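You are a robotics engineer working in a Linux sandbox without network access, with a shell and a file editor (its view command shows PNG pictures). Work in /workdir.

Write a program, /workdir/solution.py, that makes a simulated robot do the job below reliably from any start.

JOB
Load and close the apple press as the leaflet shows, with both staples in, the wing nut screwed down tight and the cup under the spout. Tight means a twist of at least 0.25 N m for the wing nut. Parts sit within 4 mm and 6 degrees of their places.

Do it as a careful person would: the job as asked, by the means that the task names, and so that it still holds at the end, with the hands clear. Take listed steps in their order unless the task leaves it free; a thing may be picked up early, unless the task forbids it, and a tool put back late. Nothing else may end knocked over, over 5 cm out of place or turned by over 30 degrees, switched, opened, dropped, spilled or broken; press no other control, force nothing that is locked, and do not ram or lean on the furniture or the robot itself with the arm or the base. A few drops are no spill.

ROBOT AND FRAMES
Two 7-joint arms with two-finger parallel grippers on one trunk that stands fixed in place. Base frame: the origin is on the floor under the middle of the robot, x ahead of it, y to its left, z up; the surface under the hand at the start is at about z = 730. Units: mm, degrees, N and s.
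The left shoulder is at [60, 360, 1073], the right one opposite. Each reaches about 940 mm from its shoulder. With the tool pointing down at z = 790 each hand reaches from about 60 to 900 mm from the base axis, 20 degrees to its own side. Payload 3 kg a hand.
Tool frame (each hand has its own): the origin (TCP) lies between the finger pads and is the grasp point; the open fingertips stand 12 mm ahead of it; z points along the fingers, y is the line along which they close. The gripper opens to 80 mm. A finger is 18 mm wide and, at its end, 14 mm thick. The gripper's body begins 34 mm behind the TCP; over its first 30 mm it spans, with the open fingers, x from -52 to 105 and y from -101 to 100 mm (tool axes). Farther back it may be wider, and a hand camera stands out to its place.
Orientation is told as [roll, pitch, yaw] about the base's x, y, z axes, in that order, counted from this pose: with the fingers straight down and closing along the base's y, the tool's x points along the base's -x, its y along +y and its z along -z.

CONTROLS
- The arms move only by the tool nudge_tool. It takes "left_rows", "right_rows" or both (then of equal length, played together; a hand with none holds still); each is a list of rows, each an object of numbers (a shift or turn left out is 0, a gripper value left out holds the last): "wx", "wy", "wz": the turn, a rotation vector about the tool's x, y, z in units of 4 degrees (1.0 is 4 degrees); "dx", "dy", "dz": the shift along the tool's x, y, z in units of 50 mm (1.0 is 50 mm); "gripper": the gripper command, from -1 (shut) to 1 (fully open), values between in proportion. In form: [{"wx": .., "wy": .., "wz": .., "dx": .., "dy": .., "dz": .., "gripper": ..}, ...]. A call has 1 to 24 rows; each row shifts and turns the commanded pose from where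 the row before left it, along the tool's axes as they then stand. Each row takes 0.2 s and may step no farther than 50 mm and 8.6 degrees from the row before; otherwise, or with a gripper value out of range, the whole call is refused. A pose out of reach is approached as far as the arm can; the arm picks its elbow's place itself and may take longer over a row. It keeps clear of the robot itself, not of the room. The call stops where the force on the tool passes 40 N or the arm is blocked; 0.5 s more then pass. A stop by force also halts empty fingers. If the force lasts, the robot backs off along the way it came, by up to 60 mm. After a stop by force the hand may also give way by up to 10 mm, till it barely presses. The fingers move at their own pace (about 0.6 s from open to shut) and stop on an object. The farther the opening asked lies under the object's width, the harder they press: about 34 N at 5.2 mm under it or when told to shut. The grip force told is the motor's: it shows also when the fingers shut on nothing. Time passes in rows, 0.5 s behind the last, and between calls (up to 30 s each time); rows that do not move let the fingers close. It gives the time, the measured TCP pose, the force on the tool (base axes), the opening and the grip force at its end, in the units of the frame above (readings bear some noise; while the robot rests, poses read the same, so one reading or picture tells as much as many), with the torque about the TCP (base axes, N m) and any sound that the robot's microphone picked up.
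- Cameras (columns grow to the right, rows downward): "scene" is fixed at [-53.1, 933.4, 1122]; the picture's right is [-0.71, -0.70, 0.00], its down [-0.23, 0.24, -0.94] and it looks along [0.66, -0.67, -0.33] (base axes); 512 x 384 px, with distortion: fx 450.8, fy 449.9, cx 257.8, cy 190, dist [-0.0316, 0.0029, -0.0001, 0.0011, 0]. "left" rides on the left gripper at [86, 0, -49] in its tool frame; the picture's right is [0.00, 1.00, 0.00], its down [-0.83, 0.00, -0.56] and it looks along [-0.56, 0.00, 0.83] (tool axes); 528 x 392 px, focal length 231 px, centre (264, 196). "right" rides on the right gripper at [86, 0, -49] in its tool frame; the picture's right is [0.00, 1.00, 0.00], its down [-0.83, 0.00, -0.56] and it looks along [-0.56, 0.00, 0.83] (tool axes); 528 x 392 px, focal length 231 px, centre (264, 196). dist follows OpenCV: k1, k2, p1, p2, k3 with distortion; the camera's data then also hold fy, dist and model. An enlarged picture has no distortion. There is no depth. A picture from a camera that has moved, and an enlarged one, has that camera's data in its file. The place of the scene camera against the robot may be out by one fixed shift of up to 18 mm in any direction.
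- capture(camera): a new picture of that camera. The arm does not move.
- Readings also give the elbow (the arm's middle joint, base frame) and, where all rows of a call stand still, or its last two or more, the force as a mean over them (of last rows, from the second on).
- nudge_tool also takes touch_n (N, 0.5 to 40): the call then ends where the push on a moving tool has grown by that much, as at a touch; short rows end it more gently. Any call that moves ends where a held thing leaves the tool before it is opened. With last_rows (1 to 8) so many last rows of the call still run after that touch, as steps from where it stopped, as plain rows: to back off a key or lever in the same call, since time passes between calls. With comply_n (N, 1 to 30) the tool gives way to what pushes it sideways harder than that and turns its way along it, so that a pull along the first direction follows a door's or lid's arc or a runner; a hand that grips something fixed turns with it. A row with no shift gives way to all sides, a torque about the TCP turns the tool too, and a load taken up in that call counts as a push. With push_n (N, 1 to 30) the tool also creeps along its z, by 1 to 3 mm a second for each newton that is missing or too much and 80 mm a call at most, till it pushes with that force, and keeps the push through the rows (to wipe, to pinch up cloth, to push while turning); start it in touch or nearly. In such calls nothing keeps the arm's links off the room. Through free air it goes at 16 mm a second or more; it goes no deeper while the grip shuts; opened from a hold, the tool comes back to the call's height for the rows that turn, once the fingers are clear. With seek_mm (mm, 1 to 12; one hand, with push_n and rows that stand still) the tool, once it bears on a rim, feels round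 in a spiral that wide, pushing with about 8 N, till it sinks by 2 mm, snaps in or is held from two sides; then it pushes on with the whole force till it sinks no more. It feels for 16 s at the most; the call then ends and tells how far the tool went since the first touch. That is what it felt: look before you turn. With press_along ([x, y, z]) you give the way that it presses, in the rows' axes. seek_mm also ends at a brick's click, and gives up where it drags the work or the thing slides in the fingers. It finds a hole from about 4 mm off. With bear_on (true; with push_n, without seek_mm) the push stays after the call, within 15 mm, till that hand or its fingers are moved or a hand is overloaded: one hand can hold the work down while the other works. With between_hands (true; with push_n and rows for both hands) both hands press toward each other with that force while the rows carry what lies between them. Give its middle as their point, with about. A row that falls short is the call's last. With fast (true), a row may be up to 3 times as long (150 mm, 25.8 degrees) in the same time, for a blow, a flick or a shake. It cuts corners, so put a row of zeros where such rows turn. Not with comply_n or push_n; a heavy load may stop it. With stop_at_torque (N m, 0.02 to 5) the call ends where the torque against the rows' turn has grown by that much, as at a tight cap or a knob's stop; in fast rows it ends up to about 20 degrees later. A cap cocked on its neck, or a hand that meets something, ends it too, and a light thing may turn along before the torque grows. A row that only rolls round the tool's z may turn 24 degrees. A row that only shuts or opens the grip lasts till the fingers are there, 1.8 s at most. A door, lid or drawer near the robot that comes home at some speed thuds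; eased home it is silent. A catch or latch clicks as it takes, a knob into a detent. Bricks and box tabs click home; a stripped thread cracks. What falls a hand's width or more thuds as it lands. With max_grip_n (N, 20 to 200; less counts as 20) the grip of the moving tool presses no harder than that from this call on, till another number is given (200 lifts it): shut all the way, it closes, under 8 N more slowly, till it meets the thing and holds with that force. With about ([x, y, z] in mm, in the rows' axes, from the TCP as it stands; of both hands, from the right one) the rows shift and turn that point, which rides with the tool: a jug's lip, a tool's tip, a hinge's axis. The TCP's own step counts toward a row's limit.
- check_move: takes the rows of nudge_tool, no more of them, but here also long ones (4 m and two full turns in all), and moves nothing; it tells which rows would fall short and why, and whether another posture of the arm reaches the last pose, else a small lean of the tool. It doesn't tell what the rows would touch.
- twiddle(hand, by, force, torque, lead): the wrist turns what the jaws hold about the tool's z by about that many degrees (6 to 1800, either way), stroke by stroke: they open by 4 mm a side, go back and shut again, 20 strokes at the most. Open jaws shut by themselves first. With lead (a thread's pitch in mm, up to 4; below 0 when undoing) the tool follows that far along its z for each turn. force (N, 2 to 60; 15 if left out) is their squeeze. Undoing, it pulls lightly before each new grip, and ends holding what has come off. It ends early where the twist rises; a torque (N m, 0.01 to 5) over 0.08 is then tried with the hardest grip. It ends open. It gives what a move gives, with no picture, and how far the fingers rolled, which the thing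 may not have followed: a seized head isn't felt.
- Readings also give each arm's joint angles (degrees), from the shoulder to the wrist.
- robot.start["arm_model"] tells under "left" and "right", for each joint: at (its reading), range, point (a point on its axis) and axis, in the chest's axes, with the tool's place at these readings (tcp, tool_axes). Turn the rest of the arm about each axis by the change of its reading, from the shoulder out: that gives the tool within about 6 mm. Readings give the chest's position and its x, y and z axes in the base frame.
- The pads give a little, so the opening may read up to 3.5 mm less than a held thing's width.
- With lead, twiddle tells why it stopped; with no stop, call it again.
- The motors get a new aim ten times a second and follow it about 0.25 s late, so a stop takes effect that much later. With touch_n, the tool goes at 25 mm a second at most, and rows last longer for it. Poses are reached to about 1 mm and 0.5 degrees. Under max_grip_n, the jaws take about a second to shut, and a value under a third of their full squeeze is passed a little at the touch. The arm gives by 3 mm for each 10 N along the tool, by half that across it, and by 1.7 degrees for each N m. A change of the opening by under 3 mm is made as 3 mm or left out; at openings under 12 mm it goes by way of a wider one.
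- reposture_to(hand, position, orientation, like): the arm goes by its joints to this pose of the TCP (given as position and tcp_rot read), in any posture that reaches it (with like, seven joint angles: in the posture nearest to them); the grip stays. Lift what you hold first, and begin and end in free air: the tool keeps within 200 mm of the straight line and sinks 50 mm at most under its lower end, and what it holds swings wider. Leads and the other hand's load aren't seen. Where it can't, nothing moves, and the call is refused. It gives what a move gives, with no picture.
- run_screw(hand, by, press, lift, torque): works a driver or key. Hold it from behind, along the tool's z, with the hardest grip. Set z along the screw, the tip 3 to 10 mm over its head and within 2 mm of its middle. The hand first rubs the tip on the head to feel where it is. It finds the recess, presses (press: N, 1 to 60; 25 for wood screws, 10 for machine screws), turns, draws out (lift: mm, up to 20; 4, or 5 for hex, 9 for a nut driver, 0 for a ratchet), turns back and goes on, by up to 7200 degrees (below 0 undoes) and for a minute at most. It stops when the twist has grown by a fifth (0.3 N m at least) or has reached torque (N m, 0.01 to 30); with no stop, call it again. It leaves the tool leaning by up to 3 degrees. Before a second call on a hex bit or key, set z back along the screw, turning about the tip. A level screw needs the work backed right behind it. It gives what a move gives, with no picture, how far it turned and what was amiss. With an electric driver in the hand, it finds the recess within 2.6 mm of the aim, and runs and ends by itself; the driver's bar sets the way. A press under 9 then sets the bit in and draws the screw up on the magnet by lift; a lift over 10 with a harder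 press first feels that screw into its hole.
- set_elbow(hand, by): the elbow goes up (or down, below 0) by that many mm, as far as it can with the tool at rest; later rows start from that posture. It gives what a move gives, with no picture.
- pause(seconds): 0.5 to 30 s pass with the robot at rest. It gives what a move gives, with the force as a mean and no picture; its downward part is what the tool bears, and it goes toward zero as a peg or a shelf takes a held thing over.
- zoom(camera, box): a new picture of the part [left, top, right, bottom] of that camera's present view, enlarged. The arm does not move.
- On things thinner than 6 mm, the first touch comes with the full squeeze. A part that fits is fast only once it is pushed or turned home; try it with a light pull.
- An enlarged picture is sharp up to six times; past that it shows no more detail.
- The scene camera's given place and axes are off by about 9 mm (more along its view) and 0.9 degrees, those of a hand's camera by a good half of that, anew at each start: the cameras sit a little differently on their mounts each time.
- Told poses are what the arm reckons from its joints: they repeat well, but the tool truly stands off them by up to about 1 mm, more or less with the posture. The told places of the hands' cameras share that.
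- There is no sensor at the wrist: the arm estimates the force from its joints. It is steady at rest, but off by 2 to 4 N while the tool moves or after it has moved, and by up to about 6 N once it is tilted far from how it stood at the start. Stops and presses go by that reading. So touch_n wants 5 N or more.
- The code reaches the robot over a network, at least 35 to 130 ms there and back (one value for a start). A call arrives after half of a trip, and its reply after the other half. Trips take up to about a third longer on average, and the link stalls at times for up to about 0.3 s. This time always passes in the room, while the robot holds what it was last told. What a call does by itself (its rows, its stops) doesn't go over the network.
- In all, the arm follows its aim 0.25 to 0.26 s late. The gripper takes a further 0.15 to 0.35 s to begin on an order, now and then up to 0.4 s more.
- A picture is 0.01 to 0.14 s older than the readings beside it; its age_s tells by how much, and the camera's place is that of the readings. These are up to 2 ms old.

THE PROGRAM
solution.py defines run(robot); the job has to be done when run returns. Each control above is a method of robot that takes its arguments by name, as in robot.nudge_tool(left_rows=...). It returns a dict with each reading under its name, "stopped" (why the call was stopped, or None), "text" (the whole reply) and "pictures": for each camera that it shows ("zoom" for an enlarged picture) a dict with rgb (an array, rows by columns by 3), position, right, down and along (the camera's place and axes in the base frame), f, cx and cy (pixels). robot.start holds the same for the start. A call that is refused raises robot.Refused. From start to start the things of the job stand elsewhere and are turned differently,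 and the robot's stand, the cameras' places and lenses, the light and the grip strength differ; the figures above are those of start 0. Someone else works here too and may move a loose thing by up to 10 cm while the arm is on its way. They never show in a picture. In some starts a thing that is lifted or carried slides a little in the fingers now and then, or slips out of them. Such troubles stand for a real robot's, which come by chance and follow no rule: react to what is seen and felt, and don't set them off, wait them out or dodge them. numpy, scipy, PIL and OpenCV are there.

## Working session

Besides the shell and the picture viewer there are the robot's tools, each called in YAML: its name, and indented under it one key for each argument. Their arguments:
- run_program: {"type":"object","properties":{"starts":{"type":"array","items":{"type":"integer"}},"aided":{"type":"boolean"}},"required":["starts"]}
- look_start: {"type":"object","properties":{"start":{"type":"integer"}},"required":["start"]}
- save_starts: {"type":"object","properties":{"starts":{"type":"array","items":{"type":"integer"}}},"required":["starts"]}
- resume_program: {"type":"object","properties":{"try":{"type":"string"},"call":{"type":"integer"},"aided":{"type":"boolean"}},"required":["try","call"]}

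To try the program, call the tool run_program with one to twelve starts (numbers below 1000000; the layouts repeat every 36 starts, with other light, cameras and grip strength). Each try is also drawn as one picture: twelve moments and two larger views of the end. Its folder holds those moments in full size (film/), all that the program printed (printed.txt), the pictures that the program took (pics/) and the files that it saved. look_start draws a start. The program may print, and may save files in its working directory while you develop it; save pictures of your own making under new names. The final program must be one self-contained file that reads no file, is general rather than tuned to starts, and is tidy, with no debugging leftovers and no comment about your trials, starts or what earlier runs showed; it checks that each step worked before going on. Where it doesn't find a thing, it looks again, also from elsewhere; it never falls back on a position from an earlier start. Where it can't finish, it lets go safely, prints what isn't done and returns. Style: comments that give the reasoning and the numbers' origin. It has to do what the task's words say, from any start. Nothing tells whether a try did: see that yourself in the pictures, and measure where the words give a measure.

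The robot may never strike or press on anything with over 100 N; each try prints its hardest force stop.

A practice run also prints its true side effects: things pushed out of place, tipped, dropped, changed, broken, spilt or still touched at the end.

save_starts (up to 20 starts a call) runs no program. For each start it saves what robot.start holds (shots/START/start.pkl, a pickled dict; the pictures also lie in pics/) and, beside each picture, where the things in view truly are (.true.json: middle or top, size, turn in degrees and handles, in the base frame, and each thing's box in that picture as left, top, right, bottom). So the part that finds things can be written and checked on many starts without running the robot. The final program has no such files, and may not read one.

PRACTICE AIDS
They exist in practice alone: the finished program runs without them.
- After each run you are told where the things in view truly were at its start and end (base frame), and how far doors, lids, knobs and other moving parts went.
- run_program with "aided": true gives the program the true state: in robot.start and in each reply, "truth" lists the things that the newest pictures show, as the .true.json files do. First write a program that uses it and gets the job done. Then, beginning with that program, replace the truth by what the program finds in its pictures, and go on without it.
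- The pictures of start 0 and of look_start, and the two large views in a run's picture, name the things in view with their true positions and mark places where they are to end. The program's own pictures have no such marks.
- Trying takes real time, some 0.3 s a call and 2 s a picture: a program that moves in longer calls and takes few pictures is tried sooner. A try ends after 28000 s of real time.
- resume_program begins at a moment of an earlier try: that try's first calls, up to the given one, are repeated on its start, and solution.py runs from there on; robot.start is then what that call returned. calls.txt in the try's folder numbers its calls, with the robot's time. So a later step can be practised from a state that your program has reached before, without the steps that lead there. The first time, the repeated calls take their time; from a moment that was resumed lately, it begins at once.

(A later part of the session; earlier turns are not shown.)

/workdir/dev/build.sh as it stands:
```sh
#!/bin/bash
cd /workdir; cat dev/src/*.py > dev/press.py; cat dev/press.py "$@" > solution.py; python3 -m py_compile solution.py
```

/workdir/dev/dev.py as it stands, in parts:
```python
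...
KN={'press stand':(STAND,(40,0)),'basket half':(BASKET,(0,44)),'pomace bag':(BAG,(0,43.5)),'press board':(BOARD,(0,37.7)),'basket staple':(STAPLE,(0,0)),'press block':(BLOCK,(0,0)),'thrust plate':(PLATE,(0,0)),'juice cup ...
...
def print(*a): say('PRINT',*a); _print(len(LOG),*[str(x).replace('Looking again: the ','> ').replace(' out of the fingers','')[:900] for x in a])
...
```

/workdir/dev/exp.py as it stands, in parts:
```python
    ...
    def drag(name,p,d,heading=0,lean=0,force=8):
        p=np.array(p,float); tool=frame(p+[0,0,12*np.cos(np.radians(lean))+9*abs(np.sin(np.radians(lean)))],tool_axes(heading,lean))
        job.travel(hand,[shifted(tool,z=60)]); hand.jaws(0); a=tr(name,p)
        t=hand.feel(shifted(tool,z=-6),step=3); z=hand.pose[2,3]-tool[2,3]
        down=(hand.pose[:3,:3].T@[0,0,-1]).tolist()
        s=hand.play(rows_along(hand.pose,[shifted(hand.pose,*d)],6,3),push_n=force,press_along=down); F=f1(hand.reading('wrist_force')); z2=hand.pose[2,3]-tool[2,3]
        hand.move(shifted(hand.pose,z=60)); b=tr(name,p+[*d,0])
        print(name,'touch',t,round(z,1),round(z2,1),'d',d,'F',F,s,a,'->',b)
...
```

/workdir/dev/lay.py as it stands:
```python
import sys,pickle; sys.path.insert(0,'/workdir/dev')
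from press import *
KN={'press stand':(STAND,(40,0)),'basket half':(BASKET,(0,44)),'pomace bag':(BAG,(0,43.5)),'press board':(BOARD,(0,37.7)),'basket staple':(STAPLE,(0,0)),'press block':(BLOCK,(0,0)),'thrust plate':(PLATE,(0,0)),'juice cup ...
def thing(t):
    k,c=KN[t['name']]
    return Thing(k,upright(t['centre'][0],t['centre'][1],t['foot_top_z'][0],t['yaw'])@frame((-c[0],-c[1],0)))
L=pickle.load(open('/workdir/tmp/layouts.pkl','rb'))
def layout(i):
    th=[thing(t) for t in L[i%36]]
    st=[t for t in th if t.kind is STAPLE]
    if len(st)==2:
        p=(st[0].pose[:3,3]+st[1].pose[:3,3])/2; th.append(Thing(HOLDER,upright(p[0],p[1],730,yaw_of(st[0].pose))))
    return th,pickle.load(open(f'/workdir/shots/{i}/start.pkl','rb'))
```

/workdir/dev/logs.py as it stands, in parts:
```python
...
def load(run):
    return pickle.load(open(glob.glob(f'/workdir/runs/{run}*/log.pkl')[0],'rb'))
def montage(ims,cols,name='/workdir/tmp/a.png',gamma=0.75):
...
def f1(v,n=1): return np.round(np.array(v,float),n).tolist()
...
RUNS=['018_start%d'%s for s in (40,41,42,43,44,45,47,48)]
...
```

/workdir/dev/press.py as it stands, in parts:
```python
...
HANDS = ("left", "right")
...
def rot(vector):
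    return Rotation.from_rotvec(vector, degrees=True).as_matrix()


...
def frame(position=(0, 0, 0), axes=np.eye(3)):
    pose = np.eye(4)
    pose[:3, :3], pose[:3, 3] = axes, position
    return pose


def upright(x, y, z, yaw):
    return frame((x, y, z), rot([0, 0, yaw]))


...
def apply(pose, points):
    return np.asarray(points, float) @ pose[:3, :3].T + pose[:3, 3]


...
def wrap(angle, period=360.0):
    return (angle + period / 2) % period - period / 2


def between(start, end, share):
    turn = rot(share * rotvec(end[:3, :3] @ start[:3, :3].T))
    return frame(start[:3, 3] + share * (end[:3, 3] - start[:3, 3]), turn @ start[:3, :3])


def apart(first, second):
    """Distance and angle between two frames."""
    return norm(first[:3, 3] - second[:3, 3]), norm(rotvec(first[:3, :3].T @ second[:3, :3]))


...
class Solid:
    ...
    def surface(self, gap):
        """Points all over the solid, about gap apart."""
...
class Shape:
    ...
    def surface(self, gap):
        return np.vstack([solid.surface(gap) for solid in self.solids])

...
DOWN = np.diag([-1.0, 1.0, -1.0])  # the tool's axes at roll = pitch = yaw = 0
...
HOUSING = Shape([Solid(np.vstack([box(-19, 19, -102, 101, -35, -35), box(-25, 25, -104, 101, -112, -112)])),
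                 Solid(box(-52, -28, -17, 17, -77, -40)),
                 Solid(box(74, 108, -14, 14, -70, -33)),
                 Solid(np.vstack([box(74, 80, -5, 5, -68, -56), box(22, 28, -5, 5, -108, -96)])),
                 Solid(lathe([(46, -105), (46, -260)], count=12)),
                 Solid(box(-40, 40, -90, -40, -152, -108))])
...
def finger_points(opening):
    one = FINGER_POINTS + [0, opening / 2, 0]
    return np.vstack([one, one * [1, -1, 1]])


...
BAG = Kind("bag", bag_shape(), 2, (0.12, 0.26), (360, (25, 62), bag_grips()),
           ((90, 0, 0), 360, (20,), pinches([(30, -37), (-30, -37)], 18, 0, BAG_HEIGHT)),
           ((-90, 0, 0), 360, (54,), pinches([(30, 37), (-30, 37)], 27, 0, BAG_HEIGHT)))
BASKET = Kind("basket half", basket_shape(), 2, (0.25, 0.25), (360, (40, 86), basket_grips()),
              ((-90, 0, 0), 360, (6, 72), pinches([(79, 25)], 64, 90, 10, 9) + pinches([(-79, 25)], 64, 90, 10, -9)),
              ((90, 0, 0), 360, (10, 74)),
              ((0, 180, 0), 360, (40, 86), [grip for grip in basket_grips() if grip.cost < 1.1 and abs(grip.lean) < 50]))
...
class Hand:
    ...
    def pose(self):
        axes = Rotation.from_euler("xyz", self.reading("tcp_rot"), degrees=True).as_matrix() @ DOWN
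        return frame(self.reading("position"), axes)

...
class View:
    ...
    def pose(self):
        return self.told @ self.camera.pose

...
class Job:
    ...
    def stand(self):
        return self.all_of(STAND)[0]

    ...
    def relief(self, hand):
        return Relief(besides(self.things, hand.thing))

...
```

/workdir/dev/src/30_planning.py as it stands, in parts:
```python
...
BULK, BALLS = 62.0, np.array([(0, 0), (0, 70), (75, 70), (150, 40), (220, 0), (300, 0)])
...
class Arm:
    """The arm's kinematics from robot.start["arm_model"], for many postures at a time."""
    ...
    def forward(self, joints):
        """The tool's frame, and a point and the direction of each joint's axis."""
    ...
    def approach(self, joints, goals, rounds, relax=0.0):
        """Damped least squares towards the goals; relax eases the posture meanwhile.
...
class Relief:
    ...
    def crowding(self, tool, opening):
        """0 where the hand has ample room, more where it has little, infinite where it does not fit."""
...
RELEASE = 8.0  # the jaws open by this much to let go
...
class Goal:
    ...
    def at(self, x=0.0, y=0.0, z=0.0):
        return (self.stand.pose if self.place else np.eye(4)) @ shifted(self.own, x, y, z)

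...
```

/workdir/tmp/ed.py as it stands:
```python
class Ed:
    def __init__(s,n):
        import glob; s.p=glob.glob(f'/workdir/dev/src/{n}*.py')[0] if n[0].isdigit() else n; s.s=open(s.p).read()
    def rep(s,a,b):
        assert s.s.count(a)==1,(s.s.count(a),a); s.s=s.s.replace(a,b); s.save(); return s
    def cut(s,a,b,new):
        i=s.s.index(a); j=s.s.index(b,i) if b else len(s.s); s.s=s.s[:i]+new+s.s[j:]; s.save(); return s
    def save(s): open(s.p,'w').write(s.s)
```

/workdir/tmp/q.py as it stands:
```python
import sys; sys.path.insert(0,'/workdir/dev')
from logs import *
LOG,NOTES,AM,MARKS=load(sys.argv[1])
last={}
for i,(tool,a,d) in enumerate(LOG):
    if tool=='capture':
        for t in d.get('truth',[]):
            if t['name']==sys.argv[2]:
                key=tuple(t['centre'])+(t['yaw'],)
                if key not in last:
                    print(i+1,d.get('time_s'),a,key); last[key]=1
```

```bash
cd /workdir; grep -vE "^[0-9]+ +(held|loc|grasp|misfit|lower True|stroke)" runs/024_start105/dev.txt | cut -c1-200; echo; grep -vE "^[0-9]+ +(held|loc|grasp|misfit|lower True|stroke)" runs/024_start96/dev.txt | cut -c1-200; python3 tmp/q.py 024_start96 "press stand"; python3 tmp/q.py 024_start105 "press stand"
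```

```text
2 survey
46 missing []
46 == bag rest 0 left lean -30 roll 0 skew 4 cost 7.5 TABLE [881.0, 683.0, 767.0] grip [26.0, 41.0, 69.0] t 77.2
48       reposture left 
74 == bag rest 0 left lean -25 roll 0.0 skew 0 cost 1.5 place [467.0, 721.0, 767.0] grip [26.0, 42.0, 61.0] t 146.1
104 == bag rest 0 left lean 40 roll 0.0 skew 0 cost 15.1 DRAG [-6.0, 100.0] [914.0, 259.0, 767.0] grip [-42.0, 43.0, 90.0] t 185.6
122 PRINT Looking again: the bag has been drawn aside.
125 look around bag [908.0, 359.0, 767.0]
128       reposture left 
132       reposture left 
144    find bag 12 s [(np.float64(1.11), 0, [911.0, 348.0, 767.0], 'err [0.2, 1.6, 0.0] -0.2 tilt 0.0/0')]
144 missing []
144 == bag rest 0 left lean -30 roll -12 skew -30 cost 9.7 TABLE [911.0, 348.0, 767.0] grip [0.0, 44.0, 69.0] t 280.5
174 == bag rest 0 left lean 25 roll 0.0 skew 0 cost 1.8 place [461.0, 717.0, 767.0] grip [-26.0, 42.0, 61.0] t 332.8
208 == basket half rest 0 left lean 52 roll 0.0 skew 0 cost 3.7 place [743.0, 475.0, 774.0] grip [0.0, 79.0, 87.0] t 380.5
241 == basket half rest 0 left lean 45 roll 0.0 skew 0 cost 4.4 place [424.0, 366.0, 774.0] grip [59.0, 53.0, 88.0] t 425.9
276 PRINT Looking again: the basket half seems to be off its place.
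279 look around basket half [629.0, 222.0, 850.0]
293 missing []
293 == basket half rest 0 left lean 45 roll 0.0 skew 0 cost 4.9 place [629.0, 222.0, 850.0] grip [-22.0, 76.0, 94.0] t 501.4
329 == staple rest 0 left lean 0 roll 0.0 skew 0 cost 0.2 place [685.0, 648.0, 764.0] grip [-2.0, 0.0, 53.0] t 544.6
364      pin True ['err [-0.0, 1.8, -0.1] 0.5 tilt 0.0/0', 'err [-0.3, 1.7, -0.1] 0.3 tilt 0.0/0']
369 == staple rest 0 left lean 20 roll 0.0 skew 0 cost 1.3 place [632.0, 680.0, 764.0] grip [2.0, 0.0, 55.0] t 596.9
403      pin True ['err [0.6, 1.3, -0.1] -0.3 tilt 0.0/0', 'err [-0.0, 0.7, -0.1] 0.7 tilt 0.0/0']
408 == board rest 0 left lean 0 roll 0.0 skew 0 cost 0.5 place [694.0, -62.0, 744.0] grip [0.0, 41.0, 26.0] t 655.6
440 == board rest 0 right lean 20 roll 0.0 skew 0 cost 3.6 TABLE [798.0, -71.0, 744.0] grip [0.0, 41.0, 28.0] t 697.2
472 == board rest 0 left lean 0 roll 0.0 skew 0 cost 1.3 place [640.0, -70.0, 744.0] grip [0.0, 41.0, 26.0] t 745.1
508 == block rest 0 left lean 20 roll 0.0 skew 0 cost 2.2 place [487.0, -51.0, 741.0] grip [0.0, -26.0, 17.0] t 802.3
540 == block rest 0 right lean 35 roll 0.0 skew 0 cost 2.2 place [464.0, 181.0, 741.0] grip [0.0, 14.0, 18.0] t 852.2
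545       reposture right 
576 == block rest 0 left lean 20 roll 0.0 skew 0 cost 1.6 place [509.0, -150.0, 741.0] grip [0.0, -26.0, 17.0] t 909.6
614 == block rest 0 left lean -20 roll 0.0 skew 0 cost 2.6 place [549.0, -274.0, 741.0] grip [0.0, -26.0, 17.0] t 967.2
616       reposture left 
649 == thrust plate rest 0 right lean 35 roll 0.0 skew 0 cost 1.6 place [698.0, -222.0, 740.0] grip [0.0, 0.0, 22.0] t 1020.3
685 == wing nut rest 0 right lean 0 roll 0 skew 0 cost 3.1 TABLE [685.0, -347.0, 745.0] grip [0.0, 0.0, 21.0] t 1073.7
715 == wing nut rest 0 left lean 0 roll 0 skew 0 cost 0.1 place [474.0, -256.0, 745.0] grip [0.0, 0.0, 21.0] t 1113.2
883       stopped: stopped in row 7 (left hand): the torque grew by the amount asked; the commanded pose is now the measured one
888       stopped: stopped in row 4 (left hand): the torque grew by the amount asked; the commanded pose is now the measured one
893 == cup rest 0 left lean -21 roll 0.0 skew 0 cost 2.1 place [572.0, 522.0, 752.0] grip [-5.0, -1.0, 47.0] t 1365.5
932 PRINT The press is loaded and closed, the wing nut is tight and the cup is under the spout.

2 survey
45 missing []
45 == bag rest 0 left lean -15 roll 0.0 skew 0 cost 1.4 place [696.0, 821.0, 767.0] grip [-26.0, 42.0, 60.0] t 75.8
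73 == bag rest 0 left lean 30 roll -22 skew 15 cost 10.2 TABLE [929.0, 370.0, 767.0] grip [0.0, 44.0, 69.0] t 144.1
75       reposture left 
92       stopped: stopped in row 7 (left hand): the held thing left the tool; the commanded pose is now the measured one
92        heard: thud
92 PRINT Looking again: the bag slipped out of the fingers.
95 look around bag [892.0, 383.0, 872.0]
98       reposture left 
112    find bag 15 s [(np.float64(1.15), 0, [925.0, 375.0, 767.0], 'err [-1.0, -0.3, 0.0] -0.5 tilt 0.0/0')]
112 missing []
112 == bag rest 0 left lean -30 roll 12 skew 30 cost 8.9 TABLE [925.0, 375.0, 767.0] grip [0.0, 44.0, 69.0] t 215.7
144 == bag rest 0 left lean 15 roll 0.0 skew 0 cost 2.1 place [364.0, -275.0, 767.0] grip [-26.0, 42.0, 60.0] t 286.8
175 == basket half rest 0 left lean 52 roll 0.0 skew 0 cost 3.6 place [451.0, 540.0, 774.0] grip [22.0, 76.0, 87.0] t 330.6
209 == basket half rest 0 left lean 45 roll 0.0 skew 0 cost 5.0 place [732.0, 520.0, 774.0] grip [-59.0, 53.0, 88.0] t 376.9
211       reposture left 
245 == staple rest 0 left lean 0 roll 0.0 skew 0 cost 0.3 place [738.0, 713.0, 764.0] grip [-2.0, 0.0, 53.0] t 433.1
259       stopped: stopped in row 4 (left hand): the held thing left the tool; the commanded pose is now the measured one
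259 PRINT Looking again: the staple slipped out of the fingers.
262 look around staple [738.0, 714.0, 804.0]
276    find staple 4 s [(np.float64(0.93), 0, [738.0, 713.0, 764.0], 'err [0.1, -0.6, 0.0] 0.3 tilt 0.0/0')]
276 missing []
276 == staple rest 0 left lean 0 roll 0.0 skew 0 cost 0.4 place [738.0, 713.0, 764.0] grip [2.0, 0.0, 53.0] t 484.4
311      pin True ['err [0.5, -0.3, -0.1] 0.3 tilt 0.0/0', 'err [0.2, 0.3, -0.1] -0.3 tilt 0.0/0']
316 == staple rest 0 left lean 20 roll 0.0 skew 0 cost 1.6 place [800.0, 704.0, 764.0] grip [-2.0, 0.0, 55.0] t 545.1
350      pin True ['err [-1.0, -1.6, -0.1] 0.3 tilt 0.0/0', 'err [-1.2, -0.8, -0.1] -0.4 tilt 0.0/0']
355 == board rest 0 left lean 0 roll 0.0 skew 0 cost 0.8 place [699.0, -25.0, 744.0] grip [0.0, 41.0, 26.0] t 603.7
371       stopped: stopped in row 4 (left hand): the held thing left the tool; the commanded pose is now the measured one
371 PRINT Looking again: the board slipped out of the fingers.
374 look around board [699.0, -25.0, 842.0]
392    find board 11 s [(np.float64(1.05), 0, [694.0, -26.0, 744.0], 'err [0.1, -1.5, -0.4] -0.2 tilt 0.0/0')]
392 missing []
392 == board rest 0 left lean 0 roll 0.0 skew 0 cost 0.8 place [694.0, -26.0, 744.0] grip [0.0, 41.0, 26.0] t 671.0
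428 == board rest 0 right lean 20 roll 0.0 skew 0 cost 3.9 TABLE [809.0, -73.0, 744.0] grip [0.0, 41.0, 28.0] t 741.7
448       stopped: stopped in row 10 (right hand): the held thing left the tool; the commanded pose is now the measured one
448        heard: thud
448 PRINT Looking again: the board slipped out of the fingers.
451 look around board [697.0, 15.0, 848.0]
476    find board 11 s [(np.float64(1.13), 0, [723.0, -8.0, 744.0], 'err [-0.2, -1.1, -0.4] -0.3 tilt 0.0/0')]
476 missing []
476 == board rest 0 left lean 0 roll 0.0 skew 0 cost 1.0 place [723.0, -8.0, 744.0] grip [0.0, 41.0, 26.0] t 829.8
503      lower False [-0.8, 0.5, 9.2] w 39.5 F [0.3, -0.6, -0.5]
503 PRINT high board
508      lower False [-0.3, 0.2, 9.6] w 39.5 F [-0.6, -0.3, -0.1]
508 PRINT high board
521 == block rest 0 left lean 20 roll 0.0 skew 0 cost 2.4 place [629.0, -189.0, 741.0] grip [0.0, -26.0, 17.0] t 902.9
560 == block rest 0 left lean 45 roll 0.0 skew 0 cost 1.6 place [368.0, 40.0, 741.0] grip [0.0, -14.0, 18.0] t 958.5
596 == block rest 0 left lean 20 roll 0.0 skew 0 cost 1.3 place [600.0, -39.0, 741.0] grip [0.0, 26.0, 17.0] t 1012.3
633 == block rest 0 left lean 20 roll 0.0 skew 0 cost 1.4 place [444.0, 106.0, 741.0] grip [0.0, 26.0, 17.0] t 1062.9
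669 == thrust plate rest 0 left lean 0 roll 0.0 skew 0 cost 0.2 place [520.0, -190.0, 740.0] grip [0.0, 0.0, 20.0] t 1110.1
699 == wing nut rest 0 right lean 0 roll 0 skew 0 cost 3.0 TABLE [763.0, -250.0, 745.0] grip [0.0, 0.0, 21.0] t 1151.8
731 == wing nut rest 0 left lean 0 roll 0 skew 0 cost 0.1 place [466.0, -263.0, 745.0] grip [0.0, 0.0, 21.0] t 1197.4
736       reposture left 
899       stopped: stopped in row 8 (left hand): the torque grew by the amount asked; the commanded pose is now the measured one
903 == cup rest 0 left lean -21 roll 0.0 skew 0 cost 2.6 place [563.0, 639.0, 752.0] grip [4.0, 4.0, 47.0] t 1455.5
939 PRINT The press is loaded and closed, the wing nut is tight and the cup is under the spout.
8 None {'camera': 'right'} (669.0, 252.0, 854.0, 3.0)
234 None {'camera': 'left'} (665.0, 255.0, 854.0, 2.0)
779 None {'camera': 'left'} (665.0, 256.0, 854.0, 2.0)
9 None {'camera': 'right'} (674.0, 182.0, 854.0, -88.0)
267 None {'camera': 'left'} (676.0, 182.0, 854.0, -88.0)
781 None {'camera': 'left'} (676.0, 181.0, 854.0, -88.0)
```

```bash
cd /workdir; export OMP_NUM_THREADS=1 OPENBLAS_NUM_THREADS=1; cat > tmp/cl.py <<'E'
"clearance of hand/arm/load to the screw along the rows of calls: RUN lo hi"
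import sys; sys.path.insert(0,'/workdir/dev')
from logs import *
def pose_of(d,h): return frame(d[h+'_position'],Rotation.from_euler('xyz',d[h+'_tcp_rot'],degrees=True).as_matrix()@DOWN)
def rowsposes(p,rows):
    out=[]
    for r in rows:
        q=p@frame([50*r.get(k,0) for k in('dx','dy','dz')],rot([4*r.get(k,0) for k in('wx','wy','wz')])); out+=[between(p,q,.5),q]; p=q
    return out
def scan(run,lo,hi,limit=1e9):
    LOG,NOTES,AM,MARKS=load(run); start=dict(layout(3)[1]); start['arm_model']=AM
    arms={h:Arm(start,h) for h in HANDS}; R={}; stand=None
    HP=[s.surface(5) for s in HOUSING.solids]
    for i,(tool,a,d) in enumerate(LOG[:hi]):
        for t in d.get('truth',[]) if tool=='capture' else []:
            if t['name']=='press stand': stand=thing(t)
        if i+1>=lo and tool=='nudge_tool' and stand is not None:
            h='left' if 'left_rows' in a else 'right'; ps=rowsposes(pose_of(R,h),a[h+'_rows']); end=pose_of(d,h)
            if d.get('stopped'): ps=ps[:1+int(np.argmin([apart(p,end)[0] for p in ps]))]
            j0,j1=np.array(R[h+'_joint angles'],float),np.array(d[h+'_joint angles'],float); best={}
            def dist(P):
                l=apply(inv(stand.pose),P); return np.hypot(np.maximum(norm(l[:,:2],axis=1)-7.9,0),np.maximum(l[:,2]-248,0))
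            j=j0[None]
            for k,p in enumerate(ps):
                for n,P in enumerate(HP): best[n]=min(best.get(n,999),dist(apply(p,P)).min())
                best['f']=min(best.get('f',999),dist(apply(p,finger_points(R[h+'_grip_width']))).min())
                j,_=arms[h].approach(j,p[None],4); _,pts,ax=arms[h].forward(j)
                best['arm']=min(best.get('arm',999),dist((pts[:,5,None]+arms[h].balls@ax[:,4:6])[0]).min()-BULK)
            if min(best.values())<limit: print(i+1,h,len(ps)//2,'touch' if 'touch_n' in a else '',f1(apply(inv(stand.pose),end[:3,3]),0),{k:round(v) for k,v in best.items() if v<60},'jerr',round(np.abs(j[0]-j1).max()),'F',d[h+'_wrist_force'],f1(stand.pose[:2,3]),(d.get('stopped') or '')[:30])
        R.update(d)
if __name__=='__main__': scan(sys.argv[1],int(sys.argv[2]),int(sys.argv[3]),*map(float,sys.argv[4:]))
E
python3 tmp/cl.py 022_start105 82 92; echo;  python3 tmp/cl.py 024_start96 224 246; echo; python3 tmp/cl.py 024_start105 256 278; sed -n '/^241 ==/,/^293 ==/p' runs/024_start105/dev.txt | cut -c1-170
```

```text
82 left 24  [73.0, -111.0, 360.0] {} jerr 0 F [-0.4, 0.3, -0.4] [672.6, 222.0] 
83 left 4  [98.0, -96.0, 360.0] {} jerr 0 F [-0.9, 0.3, -1.0] [672.6, 222.0] 
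86 left 24  [-416.0, 175.0, 148.0] {'f': 50} jerr 1 F [-0.7, -1.2, -0.1] [672.6, 222.0] 
87 left 4  [-462.0, 200.0, 128.0] {} jerr 0 F [-1.2, -0.3, -1.5] [672.6, 222.0] 
89 left 1  [-462.0, 200.0, 129.0] {} jerr 0 F [-1.2, -0.4, -1.5] [672.6, 222.0] 
91 left 1  [-453.0, 165.0, 119.0] {} jerr 0 F [-1.2, 0.0, -2.2] [701.3, 234.0] 
92 left 11 touch [-453.0, 164.0, 69.0] {} jerr 0 F [-0.4, -0.5, -1.4] [701.3, 234.0] 

226 left 8  [124.0, 250.0, 210.0] {} jerr 0 F [0.0, 1.1, -1.6] [629.1, 249.9] 
227 left 8 touch [105.0, 141.0, 268.0] {} jerr 0 F [0.4, 0.1, -3.2] [629.1, 249.9] 
228 left 10  [80.0, -4.0, 352.0] {} jerr 1 F [0.9, 0.2, -1.7] [629.1, 249.9] 
229 left 5 touch [74.0, -41.0, 268.0] {0: 44, 'f': 58} jerr 0 F [0.4, 0.6, -3.4] [629.1, 249.9] 
230 left 4  [61.0, -113.0, 257.0] {0: 24} jerr 1 F [0.9, 0.7, -3.8] [629.1, 249.9] 
231 left 4 touch [61.0, -113.0, 195.0] {0: 12} jerr 0 F [-0.6, 0.0, -2.9] [629.1, 249.9] 
233 left 5  [61.0, -54.0, 194.0] {0: 0, 'f': 45} jerr 0 F [0.7, -0.5, -2.9] [629.1, 249.9] 
235 left 1  [59.0, -50.0, 193.0] {0: 6, 'f': 41} jerr 0 F [-0.6, -0.4, -2.7] [625.0, 253.6] 
236 left 1  [59.0, -50.0, 193.0] {0: 7, 'f': 41} jerr 0 F [-0.5, -0.4, -2.3] [625.0, 253.6] 
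237 left 1  [59.0, -50.0, 194.0] {0: 7, 'f': 41} jerr 0 F [-0.4, -0.3, -2.2] [625.0, 253.6] 
238 left 5 touch [58.0, -51.0, 178.0] {0: 7, 2: 60, 'f': 41} jerr 1 F [0.5, 0.0, -2.8] [625.0, 253.6] 
239 left 8 touch [59.0, -50.0, 169.0] {0: 5, 2: 58, 'f': 41} jerr 0 F [0.3, 0.3, -1.7] [625.0, 253.6] stopped in row 12 (left hand):
240 left 1  [58.0, -51.0, 170.0] {0: 7, 2: 58, 'f': 42} jerr 0 F [0.9, -0.1, -4.1] [625.0, 253.6] 
241 left 1  [58.0, -51.0, 170.0] {0: 6, 2: 58, 'f': 41} jerr 0 F [0.3, 0.4, -1.7] [625.0, 253.6] 
242 left 3  [58.0, -51.0, 201.0] {0: 6, 2: 59, 'f': 36} jerr 0 F [0.1, 0.0, -0.9] [625.0, 253.6] 
244 left 1  [58.0, -51.0, 230.0] {0: 9, 'f': 36} jerr 0 F [0.3, 0.6, -1.7] [625.0, 253.6] 

257 left 1  [-172.0, -187.0, 88.0] {4: 33} jerr 0 F [0.6, -1.1, -0.7] [672.6, 222.0] 
258 left 4  [-172.0, -187.0, 128.0] {4: 32} jerr 0 F [0.3, -0.2, -2.3] [672.6, 222.0] 
261 left 5  [-163.0, -180.0, 193.0] {4: 53} jerr 0 F [-1.2, -0.4, -1.8] [672.6, 222.0] 
262 left 8 touch [-90.0, -131.0, 194.0] {0: 21, 5: 33} jerr 0 F [0.2, -0.2, -2.2] [672.6, 222.0] 
263 left 3  [-71.0, -119.0, 252.0] {0: 21, 5: 41} jerr 0 F [-0.6, 0.1, -2.2] [672.6, 222.0] 
264 left 5 touch [-61.0, -113.0, 194.0] {0: 11, 5: 45} jerr 0 F [-1.1, 0.0, -1.8] [672.6, 222.0] 
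266 left 5  [-61.0, -53.0, 194.0] {0: 0, 5: 45, 'f': 44} jerr 0 F [-0.3, -0.5, -1.7] [672.6, 222.0] 
268 left 1  [-61.0, -50.0, 194.0] {0: 7, 'f': 43} jerr 0 F [-0.5, -1.0, -2.1] [674.6, 222.0] 
269 left 4 touch [-61.0, -49.0, 177.0] {0: 9, 5: 58, 'f': 43} jerr 2 F [0.4, 0.1, -2.6] [674.6, 222.0] 
270 left 6 touch [-61.0, -49.0, 170.0] {0: 9, 2: 59, 5: 55, 'f': 43} jerr 0 F [-1.4, -0.9, 0.0] [674.6, 222.0] stopped in row 9 (left hand): 
271 left 1  [-61.0, -49.0, 172.0] {0: 9, 2: 59, 5: 55, 'f': 42} jerr 0 F [-0.4, 0.1, -1.9] [674.6, 222.0] 
272 left 1  [-61.0, -49.0, 172.0] {0: 9, 2: 59, 5: 55, 'f': 42} jerr 0 F [-0.2, 0.9, 1.1] [674.6, 222.0] 
273 left 3  [-61.0, -49.0, 202.0] {0: 9, 5: 58, 'f': 38} jerr 0 F [-0.9, -0.4, -1.2] [674.6, 222.0] 
275 left 1  [-60.0, -50.0, 231.0] {0: 12, 'f': 38} jerr 0 F [-0.2, -1.2, -1.6] [674.6, 222.0] 
277 left 1  [-61.0, -49.0, 232.0] {0: 21, 'f': 39} jerr 0 F [0.1, -0.8, -1.0] [674.6, 222.0] 
278 left 6 touch [-61.0, -49.0, 291.0] {0: 25, 'f': 36} jerr 0 F [0.5, -0.4, 0.4] [674.6, 222.0] 
241 == basket half rest 0 left lean 45 roll 0.0 skew 0 cost 4.4 place [424.0, 366.0, 774.0] grip [59.0, 53.0, 88.0] t 425.9
250      loc basket half 0.86 476 by [0.6, -0.7, -0.0] 0.1 err [-0.1, 0.4, -0.1] -0.2 tilt 0.0/0
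250      loc stand None 6 by [0.0, 0.0, 0.0] 0.0 err [0.3, 2.1, -0.3] -0.1 tilt 0.0/0
256      loc basket half 0.91 377 by [0.1, 0.0, -0.0] 0.0 err [-0.0, 0.4, -0.1] -0.2 tilt 0.0/0
257      grasp left w 9.2 of 9 off 0.7 F [0.6, -1.1, -0.7]
259      held basket half 0.89 341 by [-1.1, 0.7, -0.2] 1.3 err [0.0, -0.2, -0.4] 0.5 tilt 0.3/0
265      held basket half 0.86 343 by [0.5, 0.6, -0.6] 0.4 err [0.7, 1.0, -0.7] -0.3 tilt 0.6/1
265      loc stand 0.69 235 by [0.4, -0.1, 0.0] 0.0 err [0.7, 2.0, -0.3] -0.1 tilt 0.0/0
267      held basket half 0.82 292 by [-0.1, 0.4, 0.2] 0.3 err [0.3, 1.0, -0.4] -0.2 tilt 0.2/0
267      loc stand 0.58 288 by [4.8, -0.0, 0.0] 0.2 err [3.5, 2.0, -0.3] -0.3 tilt 0.0/0
270      lower True [0.4, -0.3, 5.9] w 9.2 F [-1.4, -0.9, 0.0]
276      loc stand 0.61 959 by [-0.2, -0.8, 0.0] 0.1 err [3.2, 1.1, -0.3] -0.4 tilt 0.0/0
276      loc basket half 0.79 751 by [-5.9, -0.5, -0.0] 0.6 err [0.5, 1.2, -0.1] 0.0 tilt 0.0/0
276      loc basket half 0.81 749 by [0.1, 0.2, 0.3] 0.4 err [0.5, 1.3, 0.2] 0.1 tilt 0.4/0
276      misfit basket half 2.19
276 PRINT Looking again: the basket half seems to be off its place.
279 look around basket half [629.0, 222.0, 850.0]
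293      loc stand 0.59 2591 by [-1.3, -0.1, 0.0] 0.3 err [2.0, 1.0, -0.3] -0.7 tilt 0.0/0
293      misfit basket half 0.68
293      misfit basket half 1.92
293 missing []
293 == basket half rest 0 left lean 45 roll 0.0 skew 0 cost 4.9 place [629.0, 222.0, 850.0] grip [-22.0, 76.0, 94.0] t 501.4
```

```bash
cd /workdir; export OMP_NUM_THREADS=1 OPENBLAS_NUM_THREADS=1
cat > tmp/e4.py <<'E'
import sys,re,glob; sys.path.insert(0,'/workdir/tmp')
from ed import Ed
Ed('30').rep('''            fits = {grip: relief.crowding(goal.at(z=goal.fall) @ grip.tool, min(grip.span + RELEASE, 80))
                    for grip in {grip: None for _, grip in choices} if grip.exact or not goal.place}
''','''            fits = {grip: goal.crowding(grip, relief) for grip in {grip: None for _, grip in choices}
                    if grip.exact or not goal.place}
''').rep('''    def paths(self, start, grip, load, relief):
        """The tool's paths''','''    def crowding(self, grip, relief):
        """The worst crowding of the hand where it lets go and on its level way in."""
        cost = relief.crowding(self.at(z=self.fall) @ grip.tool, min(grip.span + RELEASE, 80))
        for share in np.linspace(1, 0, int(norm(self.entry) / 8), endpoint=False):
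            if np.isfinite(cost):
                cost = max(cost, relief.crowding(self.at(*share * np.array(self.entry), self.rise) @ grip.tool, grip.span))
        return cost

    def paths(self, start, grip, load, relief):
        """The tool's paths''')
E
python3 tmp/e4.py; ./dev/build.sh dev/dev.py
cat > tmp/au.py <<'E'
"things that moved although another kind was being handled; near misses of the screw"
import sys,re; sys.path.insert(0,'/workdir/dev'); sys.path.insert(0,'/workdir/tmp')
from logs import *
import cl
for run in sys.argv[1:]:
  for d in sorted(glob.glob(f'/workdir/runs/{run}*')):
    name=d.split('/')[-1]; LOG=load(name+'/')[0] if 0 else pickle.load(open(d+'/log.pkl','rb'))[0]
    steps=[(int(l.split()[0]),l.split('== ')[1].split(' rest')[0]) for l in open(d+'/dev.txt') if ' == ' in l]
    known={}; out=[]
    for i,(tool,a,r) in enumerate(LOG):
        if tool!='capture': continue
        for t in r.get('truth',[]):
            if t['name'] not in KN: continue
            c=np.array(t['centre']); ks=known.setdefault(t['name'],[]); kind=KN[t['name']][0]
            near=min(ks,key=lambda k:norm(k[0]-c),default=None)
            if near is None or norm(near[0]-c)>22: ks.append([c,t['yaw'],i+1,t['tilt']]); continue
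            handled={k for n,(s,k) in enumerate(steps) if s<i+1 and (n+1==len(steps) or steps[n+1][0]>=near[2])}
            dy=abs(wrap(t['yaw']-near[1],kind.upright.period or 1e-9))
            if kind.name not in handled and (norm(near[0]-c)>1.9 or dy>2) and not (kind is BASKET and 'staple' in handled) and not (kind is BAG and handled&{'basket half','staple'} and norm(near[0]-c)<3):
                out.append(f"{kind.name}@{near[2]}-{i+1}[{'/'.join(handled)}] {f1(c-near[0],0)} {dy:.0f}")
            near[:]=c,t['yaw'],i+1,t['tilt']
    print(name,out); cl.scan(name,1,len(LOG),4)
E
sed -i "s#runs/{run}\*/log.pkl')\[0\]#runs/{run}/log.pkl')[0] if glob.glob(f'/workdir/runs/{run}/log.pkl') else glob.glob(f'/workdir/runs/{run}*/log.pkl')[0]#" dev/logs.py
(python3 tmp/p1.py $(seq 0 17) > tmp/pa.txt 2>&1 &) ; python3 tmp/au.py 024 022_start102 022_start97 | cut -c1-400
```

```text
024_start105 ['stand@265-267[basket half] [2.0, 0.0, 0.0] 0', 'bag@265-267[basket half] [4.0, 0.0, 0.0] 1']
202 left 5 touch [-27.0, 43.0, 147.0] {0: 14, 2: 24, 3: 30, 4: 33, 'f': 4} jerr 0 F [-0.8, -0.2, -3.6] [672.6, 222.0] 
266 left 5  [-61.0, -53.0, 194.0] {0: 0, 5: 45, 'f': 44} jerr 0 F [-0.3, -0.5, -1.7] [672.6, 222.0] 
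301 left 11 touch [20.0, -80.0, 170.0] {0: 2, 'f': 32} jerr 0 F [0.1, -0.8, -0.5] [674.6, 222.0] 
302 left 1  [20.0, -80.0, 170.0] {0: 2, 'f': 32} jerr 0 F [-0.1, 0.1, 0.1] [674.6, 222.0] 
303 left 1  [20.0, -80.0, 170.0] {0: 2, 'f': 32} jerr 0 F [0.7, 0.4, -0.5] [674.6, 222.0] 
304 left 1  [21.0, -79.0, 171.0] {0: 2, 'f': 32} jerr 1 F [-0.4, -0.9, -1.2] [674.6, 222.0] 
306 left 1  [21.0, -79.0, 170.0] {0: 3, 'f': 32} jerr 0 F [-0.2, -1.3, -1.3] [674.6, 222.0] 
307 left 4  [20.0, -79.0, 210.0] {0: 3, 'f': 45} jerr 0 F [0.3, 0.4, -3.7] [674.6, 222.0] 
318 left 5  [22.0, -76.0, 201.0] {0: 0, 'f': 42} jerr 0 F [-0.3, -1.0, -2.6] [674.6, 222.0] 
573 right 3  [41.0, -14.0, 215.0] {0: 10, 1: 56, 2: 33, 3: 43, 'f': 1} jerr 0 F [-4.4, 1.9, 2.1] [674.6, 222.0] 
575 right 1  [41.0, -14.0, 244.0] {0: 23, 1: 56, 2: 60, 'f': 2} jerr 0 F [-2.8, 1.5, 3.9] [674.6, 222.0] 
578 right 24  [521.0, -272.0, 355.0] {0: 42, 'f': 3} jerr 1 F [-0.8, 1.5, 3.4] [674.6, 222.0] 
024_start96 ['stand@232-234[basket half] [-4.0, 3.0, 0.0] 1', 'bag@232-234[basket half] [-5.0, 6.0, 0.0] 2', 'bag@232-234[basket half] [-3.0, 7.0, 0.0] 1']
233 left 5  [61.0, -54.0, 194.0] {0: 0, 'f': 45} jerr 0 F [0.7, -0.5, -2.9] [629.1, 249.9] 
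593 left 3  [41.0, -14.0, 214.0] {0: 18, 1: 59, 2: 28, 3: 43, 'f': 2} jerr 0 F [-0.3, 0.5, 0.5] [625.0, 253.6] 
595 left 1  [42.0, -15.0, 244.0] {0: 26, 1: 59, 'f': 2} jerr 0 F [-0.2, 1.5, 0.7] [625.0, 253.6] 
598 left 3  [35.0, -39.0, 278.0] {0: 43, 'f': 4} jerr 0 F [-0.4, 0.2, 0.4] [625.0, 253.6] 
022_start102 []
97 left 4 touch [25.0, -41.0, 141.0] {0: 14, 2: 23, 3: 29, 4: 30, 'f': 4, 'arm': 58} jerr 0 F [1.4, 0.2, -1.2] [420.3, 174.1] stopped in row 9 (left hand): 
335 right 3  [-40.0, 14.0, 214.0] {0: 18, 1: 59, 2: 27, 3: 42, 'f': 0} jerr 0 F [0.8, 2.9, 0.8] [420.3, 174.1] 
337 right 1  [-40.0, 14.0, 243.0] {0: 26, 1: 59, 'f': 0} jerr 0 F [0.8, 3.5, 0.7] [420.3, 174.1] 
340 right 16  [-122.0, -190.0, 79.0] {0: 29, 1: 35, 4: 45, 5: 32, 'f': 2} jerr 0 F [0.1, 3.0, -1.7] [420.3, 174.1] 
022_start97 ['board@346-354[block] [2.0, 0.0, 0.0] 1']
65 left 4  [24.0, 42.0, 164.0] {0: 14, 2: 26, 3: 31, 4: 41, 5: 40, 'f': 3} jerr 1 F [1.1, -1.5, -4.8] [605.3, 246.0] 
67 left 1  [24.0, 42.0, 165.0] {0: 13, 2: 26, 3: 31, 4: 41, 5: 40, 'f': 3} jerr 0 F [1.0, -1.8, -4.6] [605.3, 246.0] 
68 left 1  [24.0, 42.0, 164.0] {0: 13, 2: 27, 3: 31, 4: 41, 5: 40, 'f': 3} jerr 1 F [0.5, -1.8, -5.3] [605.3, 246.0] 
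69 left 1  [24.0, 43.0, 164.0] {0: 13, 2: 26, 3: 31, 4: 41, 5: 40, 'f': 3} jerr 1 F [1.0, -2.7, -5.1] [605.3, 246.0] 
70 left 5 touch [24.0, 42.0, 145.0] {0: 13, 2: 25, 3: 30, 4: 31, 5: 28, 'f': 2} jerr 0 F [-0.2, -1.3, -2.7] [605.3, 246.0] 
71 left 4 touch [24.0, 42.0, 140.0] {0: 13, 2: 24, 3: 30, 4: 29, 5: 25, 'f': 2} jerr 1 F [-1.8, -1.7, -2.2] [605.3, 246.0] stopped in row 8 (left hand): 
72 left 1  [24.0, 42.0, 140.0] {0: 14, 2: 24, 3: 30, 4: 30, 5: 27, 'f': 4} jerr 1 F [-0.4, -2.6, 0.1] [605.3, 246.0] 
73 left 3  [24.0, 43.0, 169.0] {0: 13, 2: 24, 3: 30, 4: 31, 5: 28, 'f': 4} jerr 0 F [-0.9, -0.7, -0.5] [605.3, 246.0] 
75 left 1  [23.0, 42.0, 200.0] {0: 13, 2: 33, 3: 39, 4: 56, 5: 57, 'f': 4} jerr 1 F [0.0, -1.2, 1.4] [605.3, 246.0] 
78 left 18  [-48.0, 222.0, 116.0] {0: 17, 2: 46, 5: 58, 'f': 3} jerr 2 F [-0.8, -0.2, -0.3] [605.3, 246.0] 
404 left 2  [25.0, -30.0, 221.0] {0: 25, 2: 45, 'f': 4} jerr 0 F [-2.4, -1.4, 1.1] [605.3, 246.0] 
406 left 1  [25.0, -30.0, 220.0] {0: 24, 2: 44, 'f': 3} jerr 0 F [-0.8, -1.3, 1.1] [605.3, 246.0] 
407 left 1  [25.0, -30.0, 220.0] {0: 24, 2: 44, 'f': 3} jerr 0 F [-0.4, -0.9, 0.2] [605.3, 246.0] 
408 left 1  [24.0, -31.0, 221.0] {0: 24, 2: 44, 'f': 3} jerr 0 F [0.1, -1.4, 0.3] [605.3, 246.0] 
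409 left 3 touch [25.0, -30.0, 211.0] {0: 21, 2: 36, 3: 54, 'f': 3} jerr 0 F [-0.5, -2.2, 1.7] [605.3, 246.0] 
410 left 5 touch [25.0, -30.0, 206.0] {0: 21, 2: 31, 3: 49, 'f': 3} jerr 0 F [-0.9, -1.1, 3.2] [605.3, 246.0] stopped in row 10 (left hand):
411 left 1  [25.0, -30.0, 205.0] {0: 21, 2: 31, 3: 49, 'f': 4} jerr 1 F [-0.5, -0.7, 1.9] [605.3, 246.0] 
412 left 3  [25.0, -30.0, 235.0] {0: 21, 2: 35, 3: 53, 'f': 3} jerr 0 F [-0.7, -0.8, -0.5] [605.3, 246.0] 
414 left 1  [24.0, -30.0, 264.0] {0: 46, 'f': 3} jerr 0 F [-1.0, -2.5, 0.6] [605.3, 246.0] 
```

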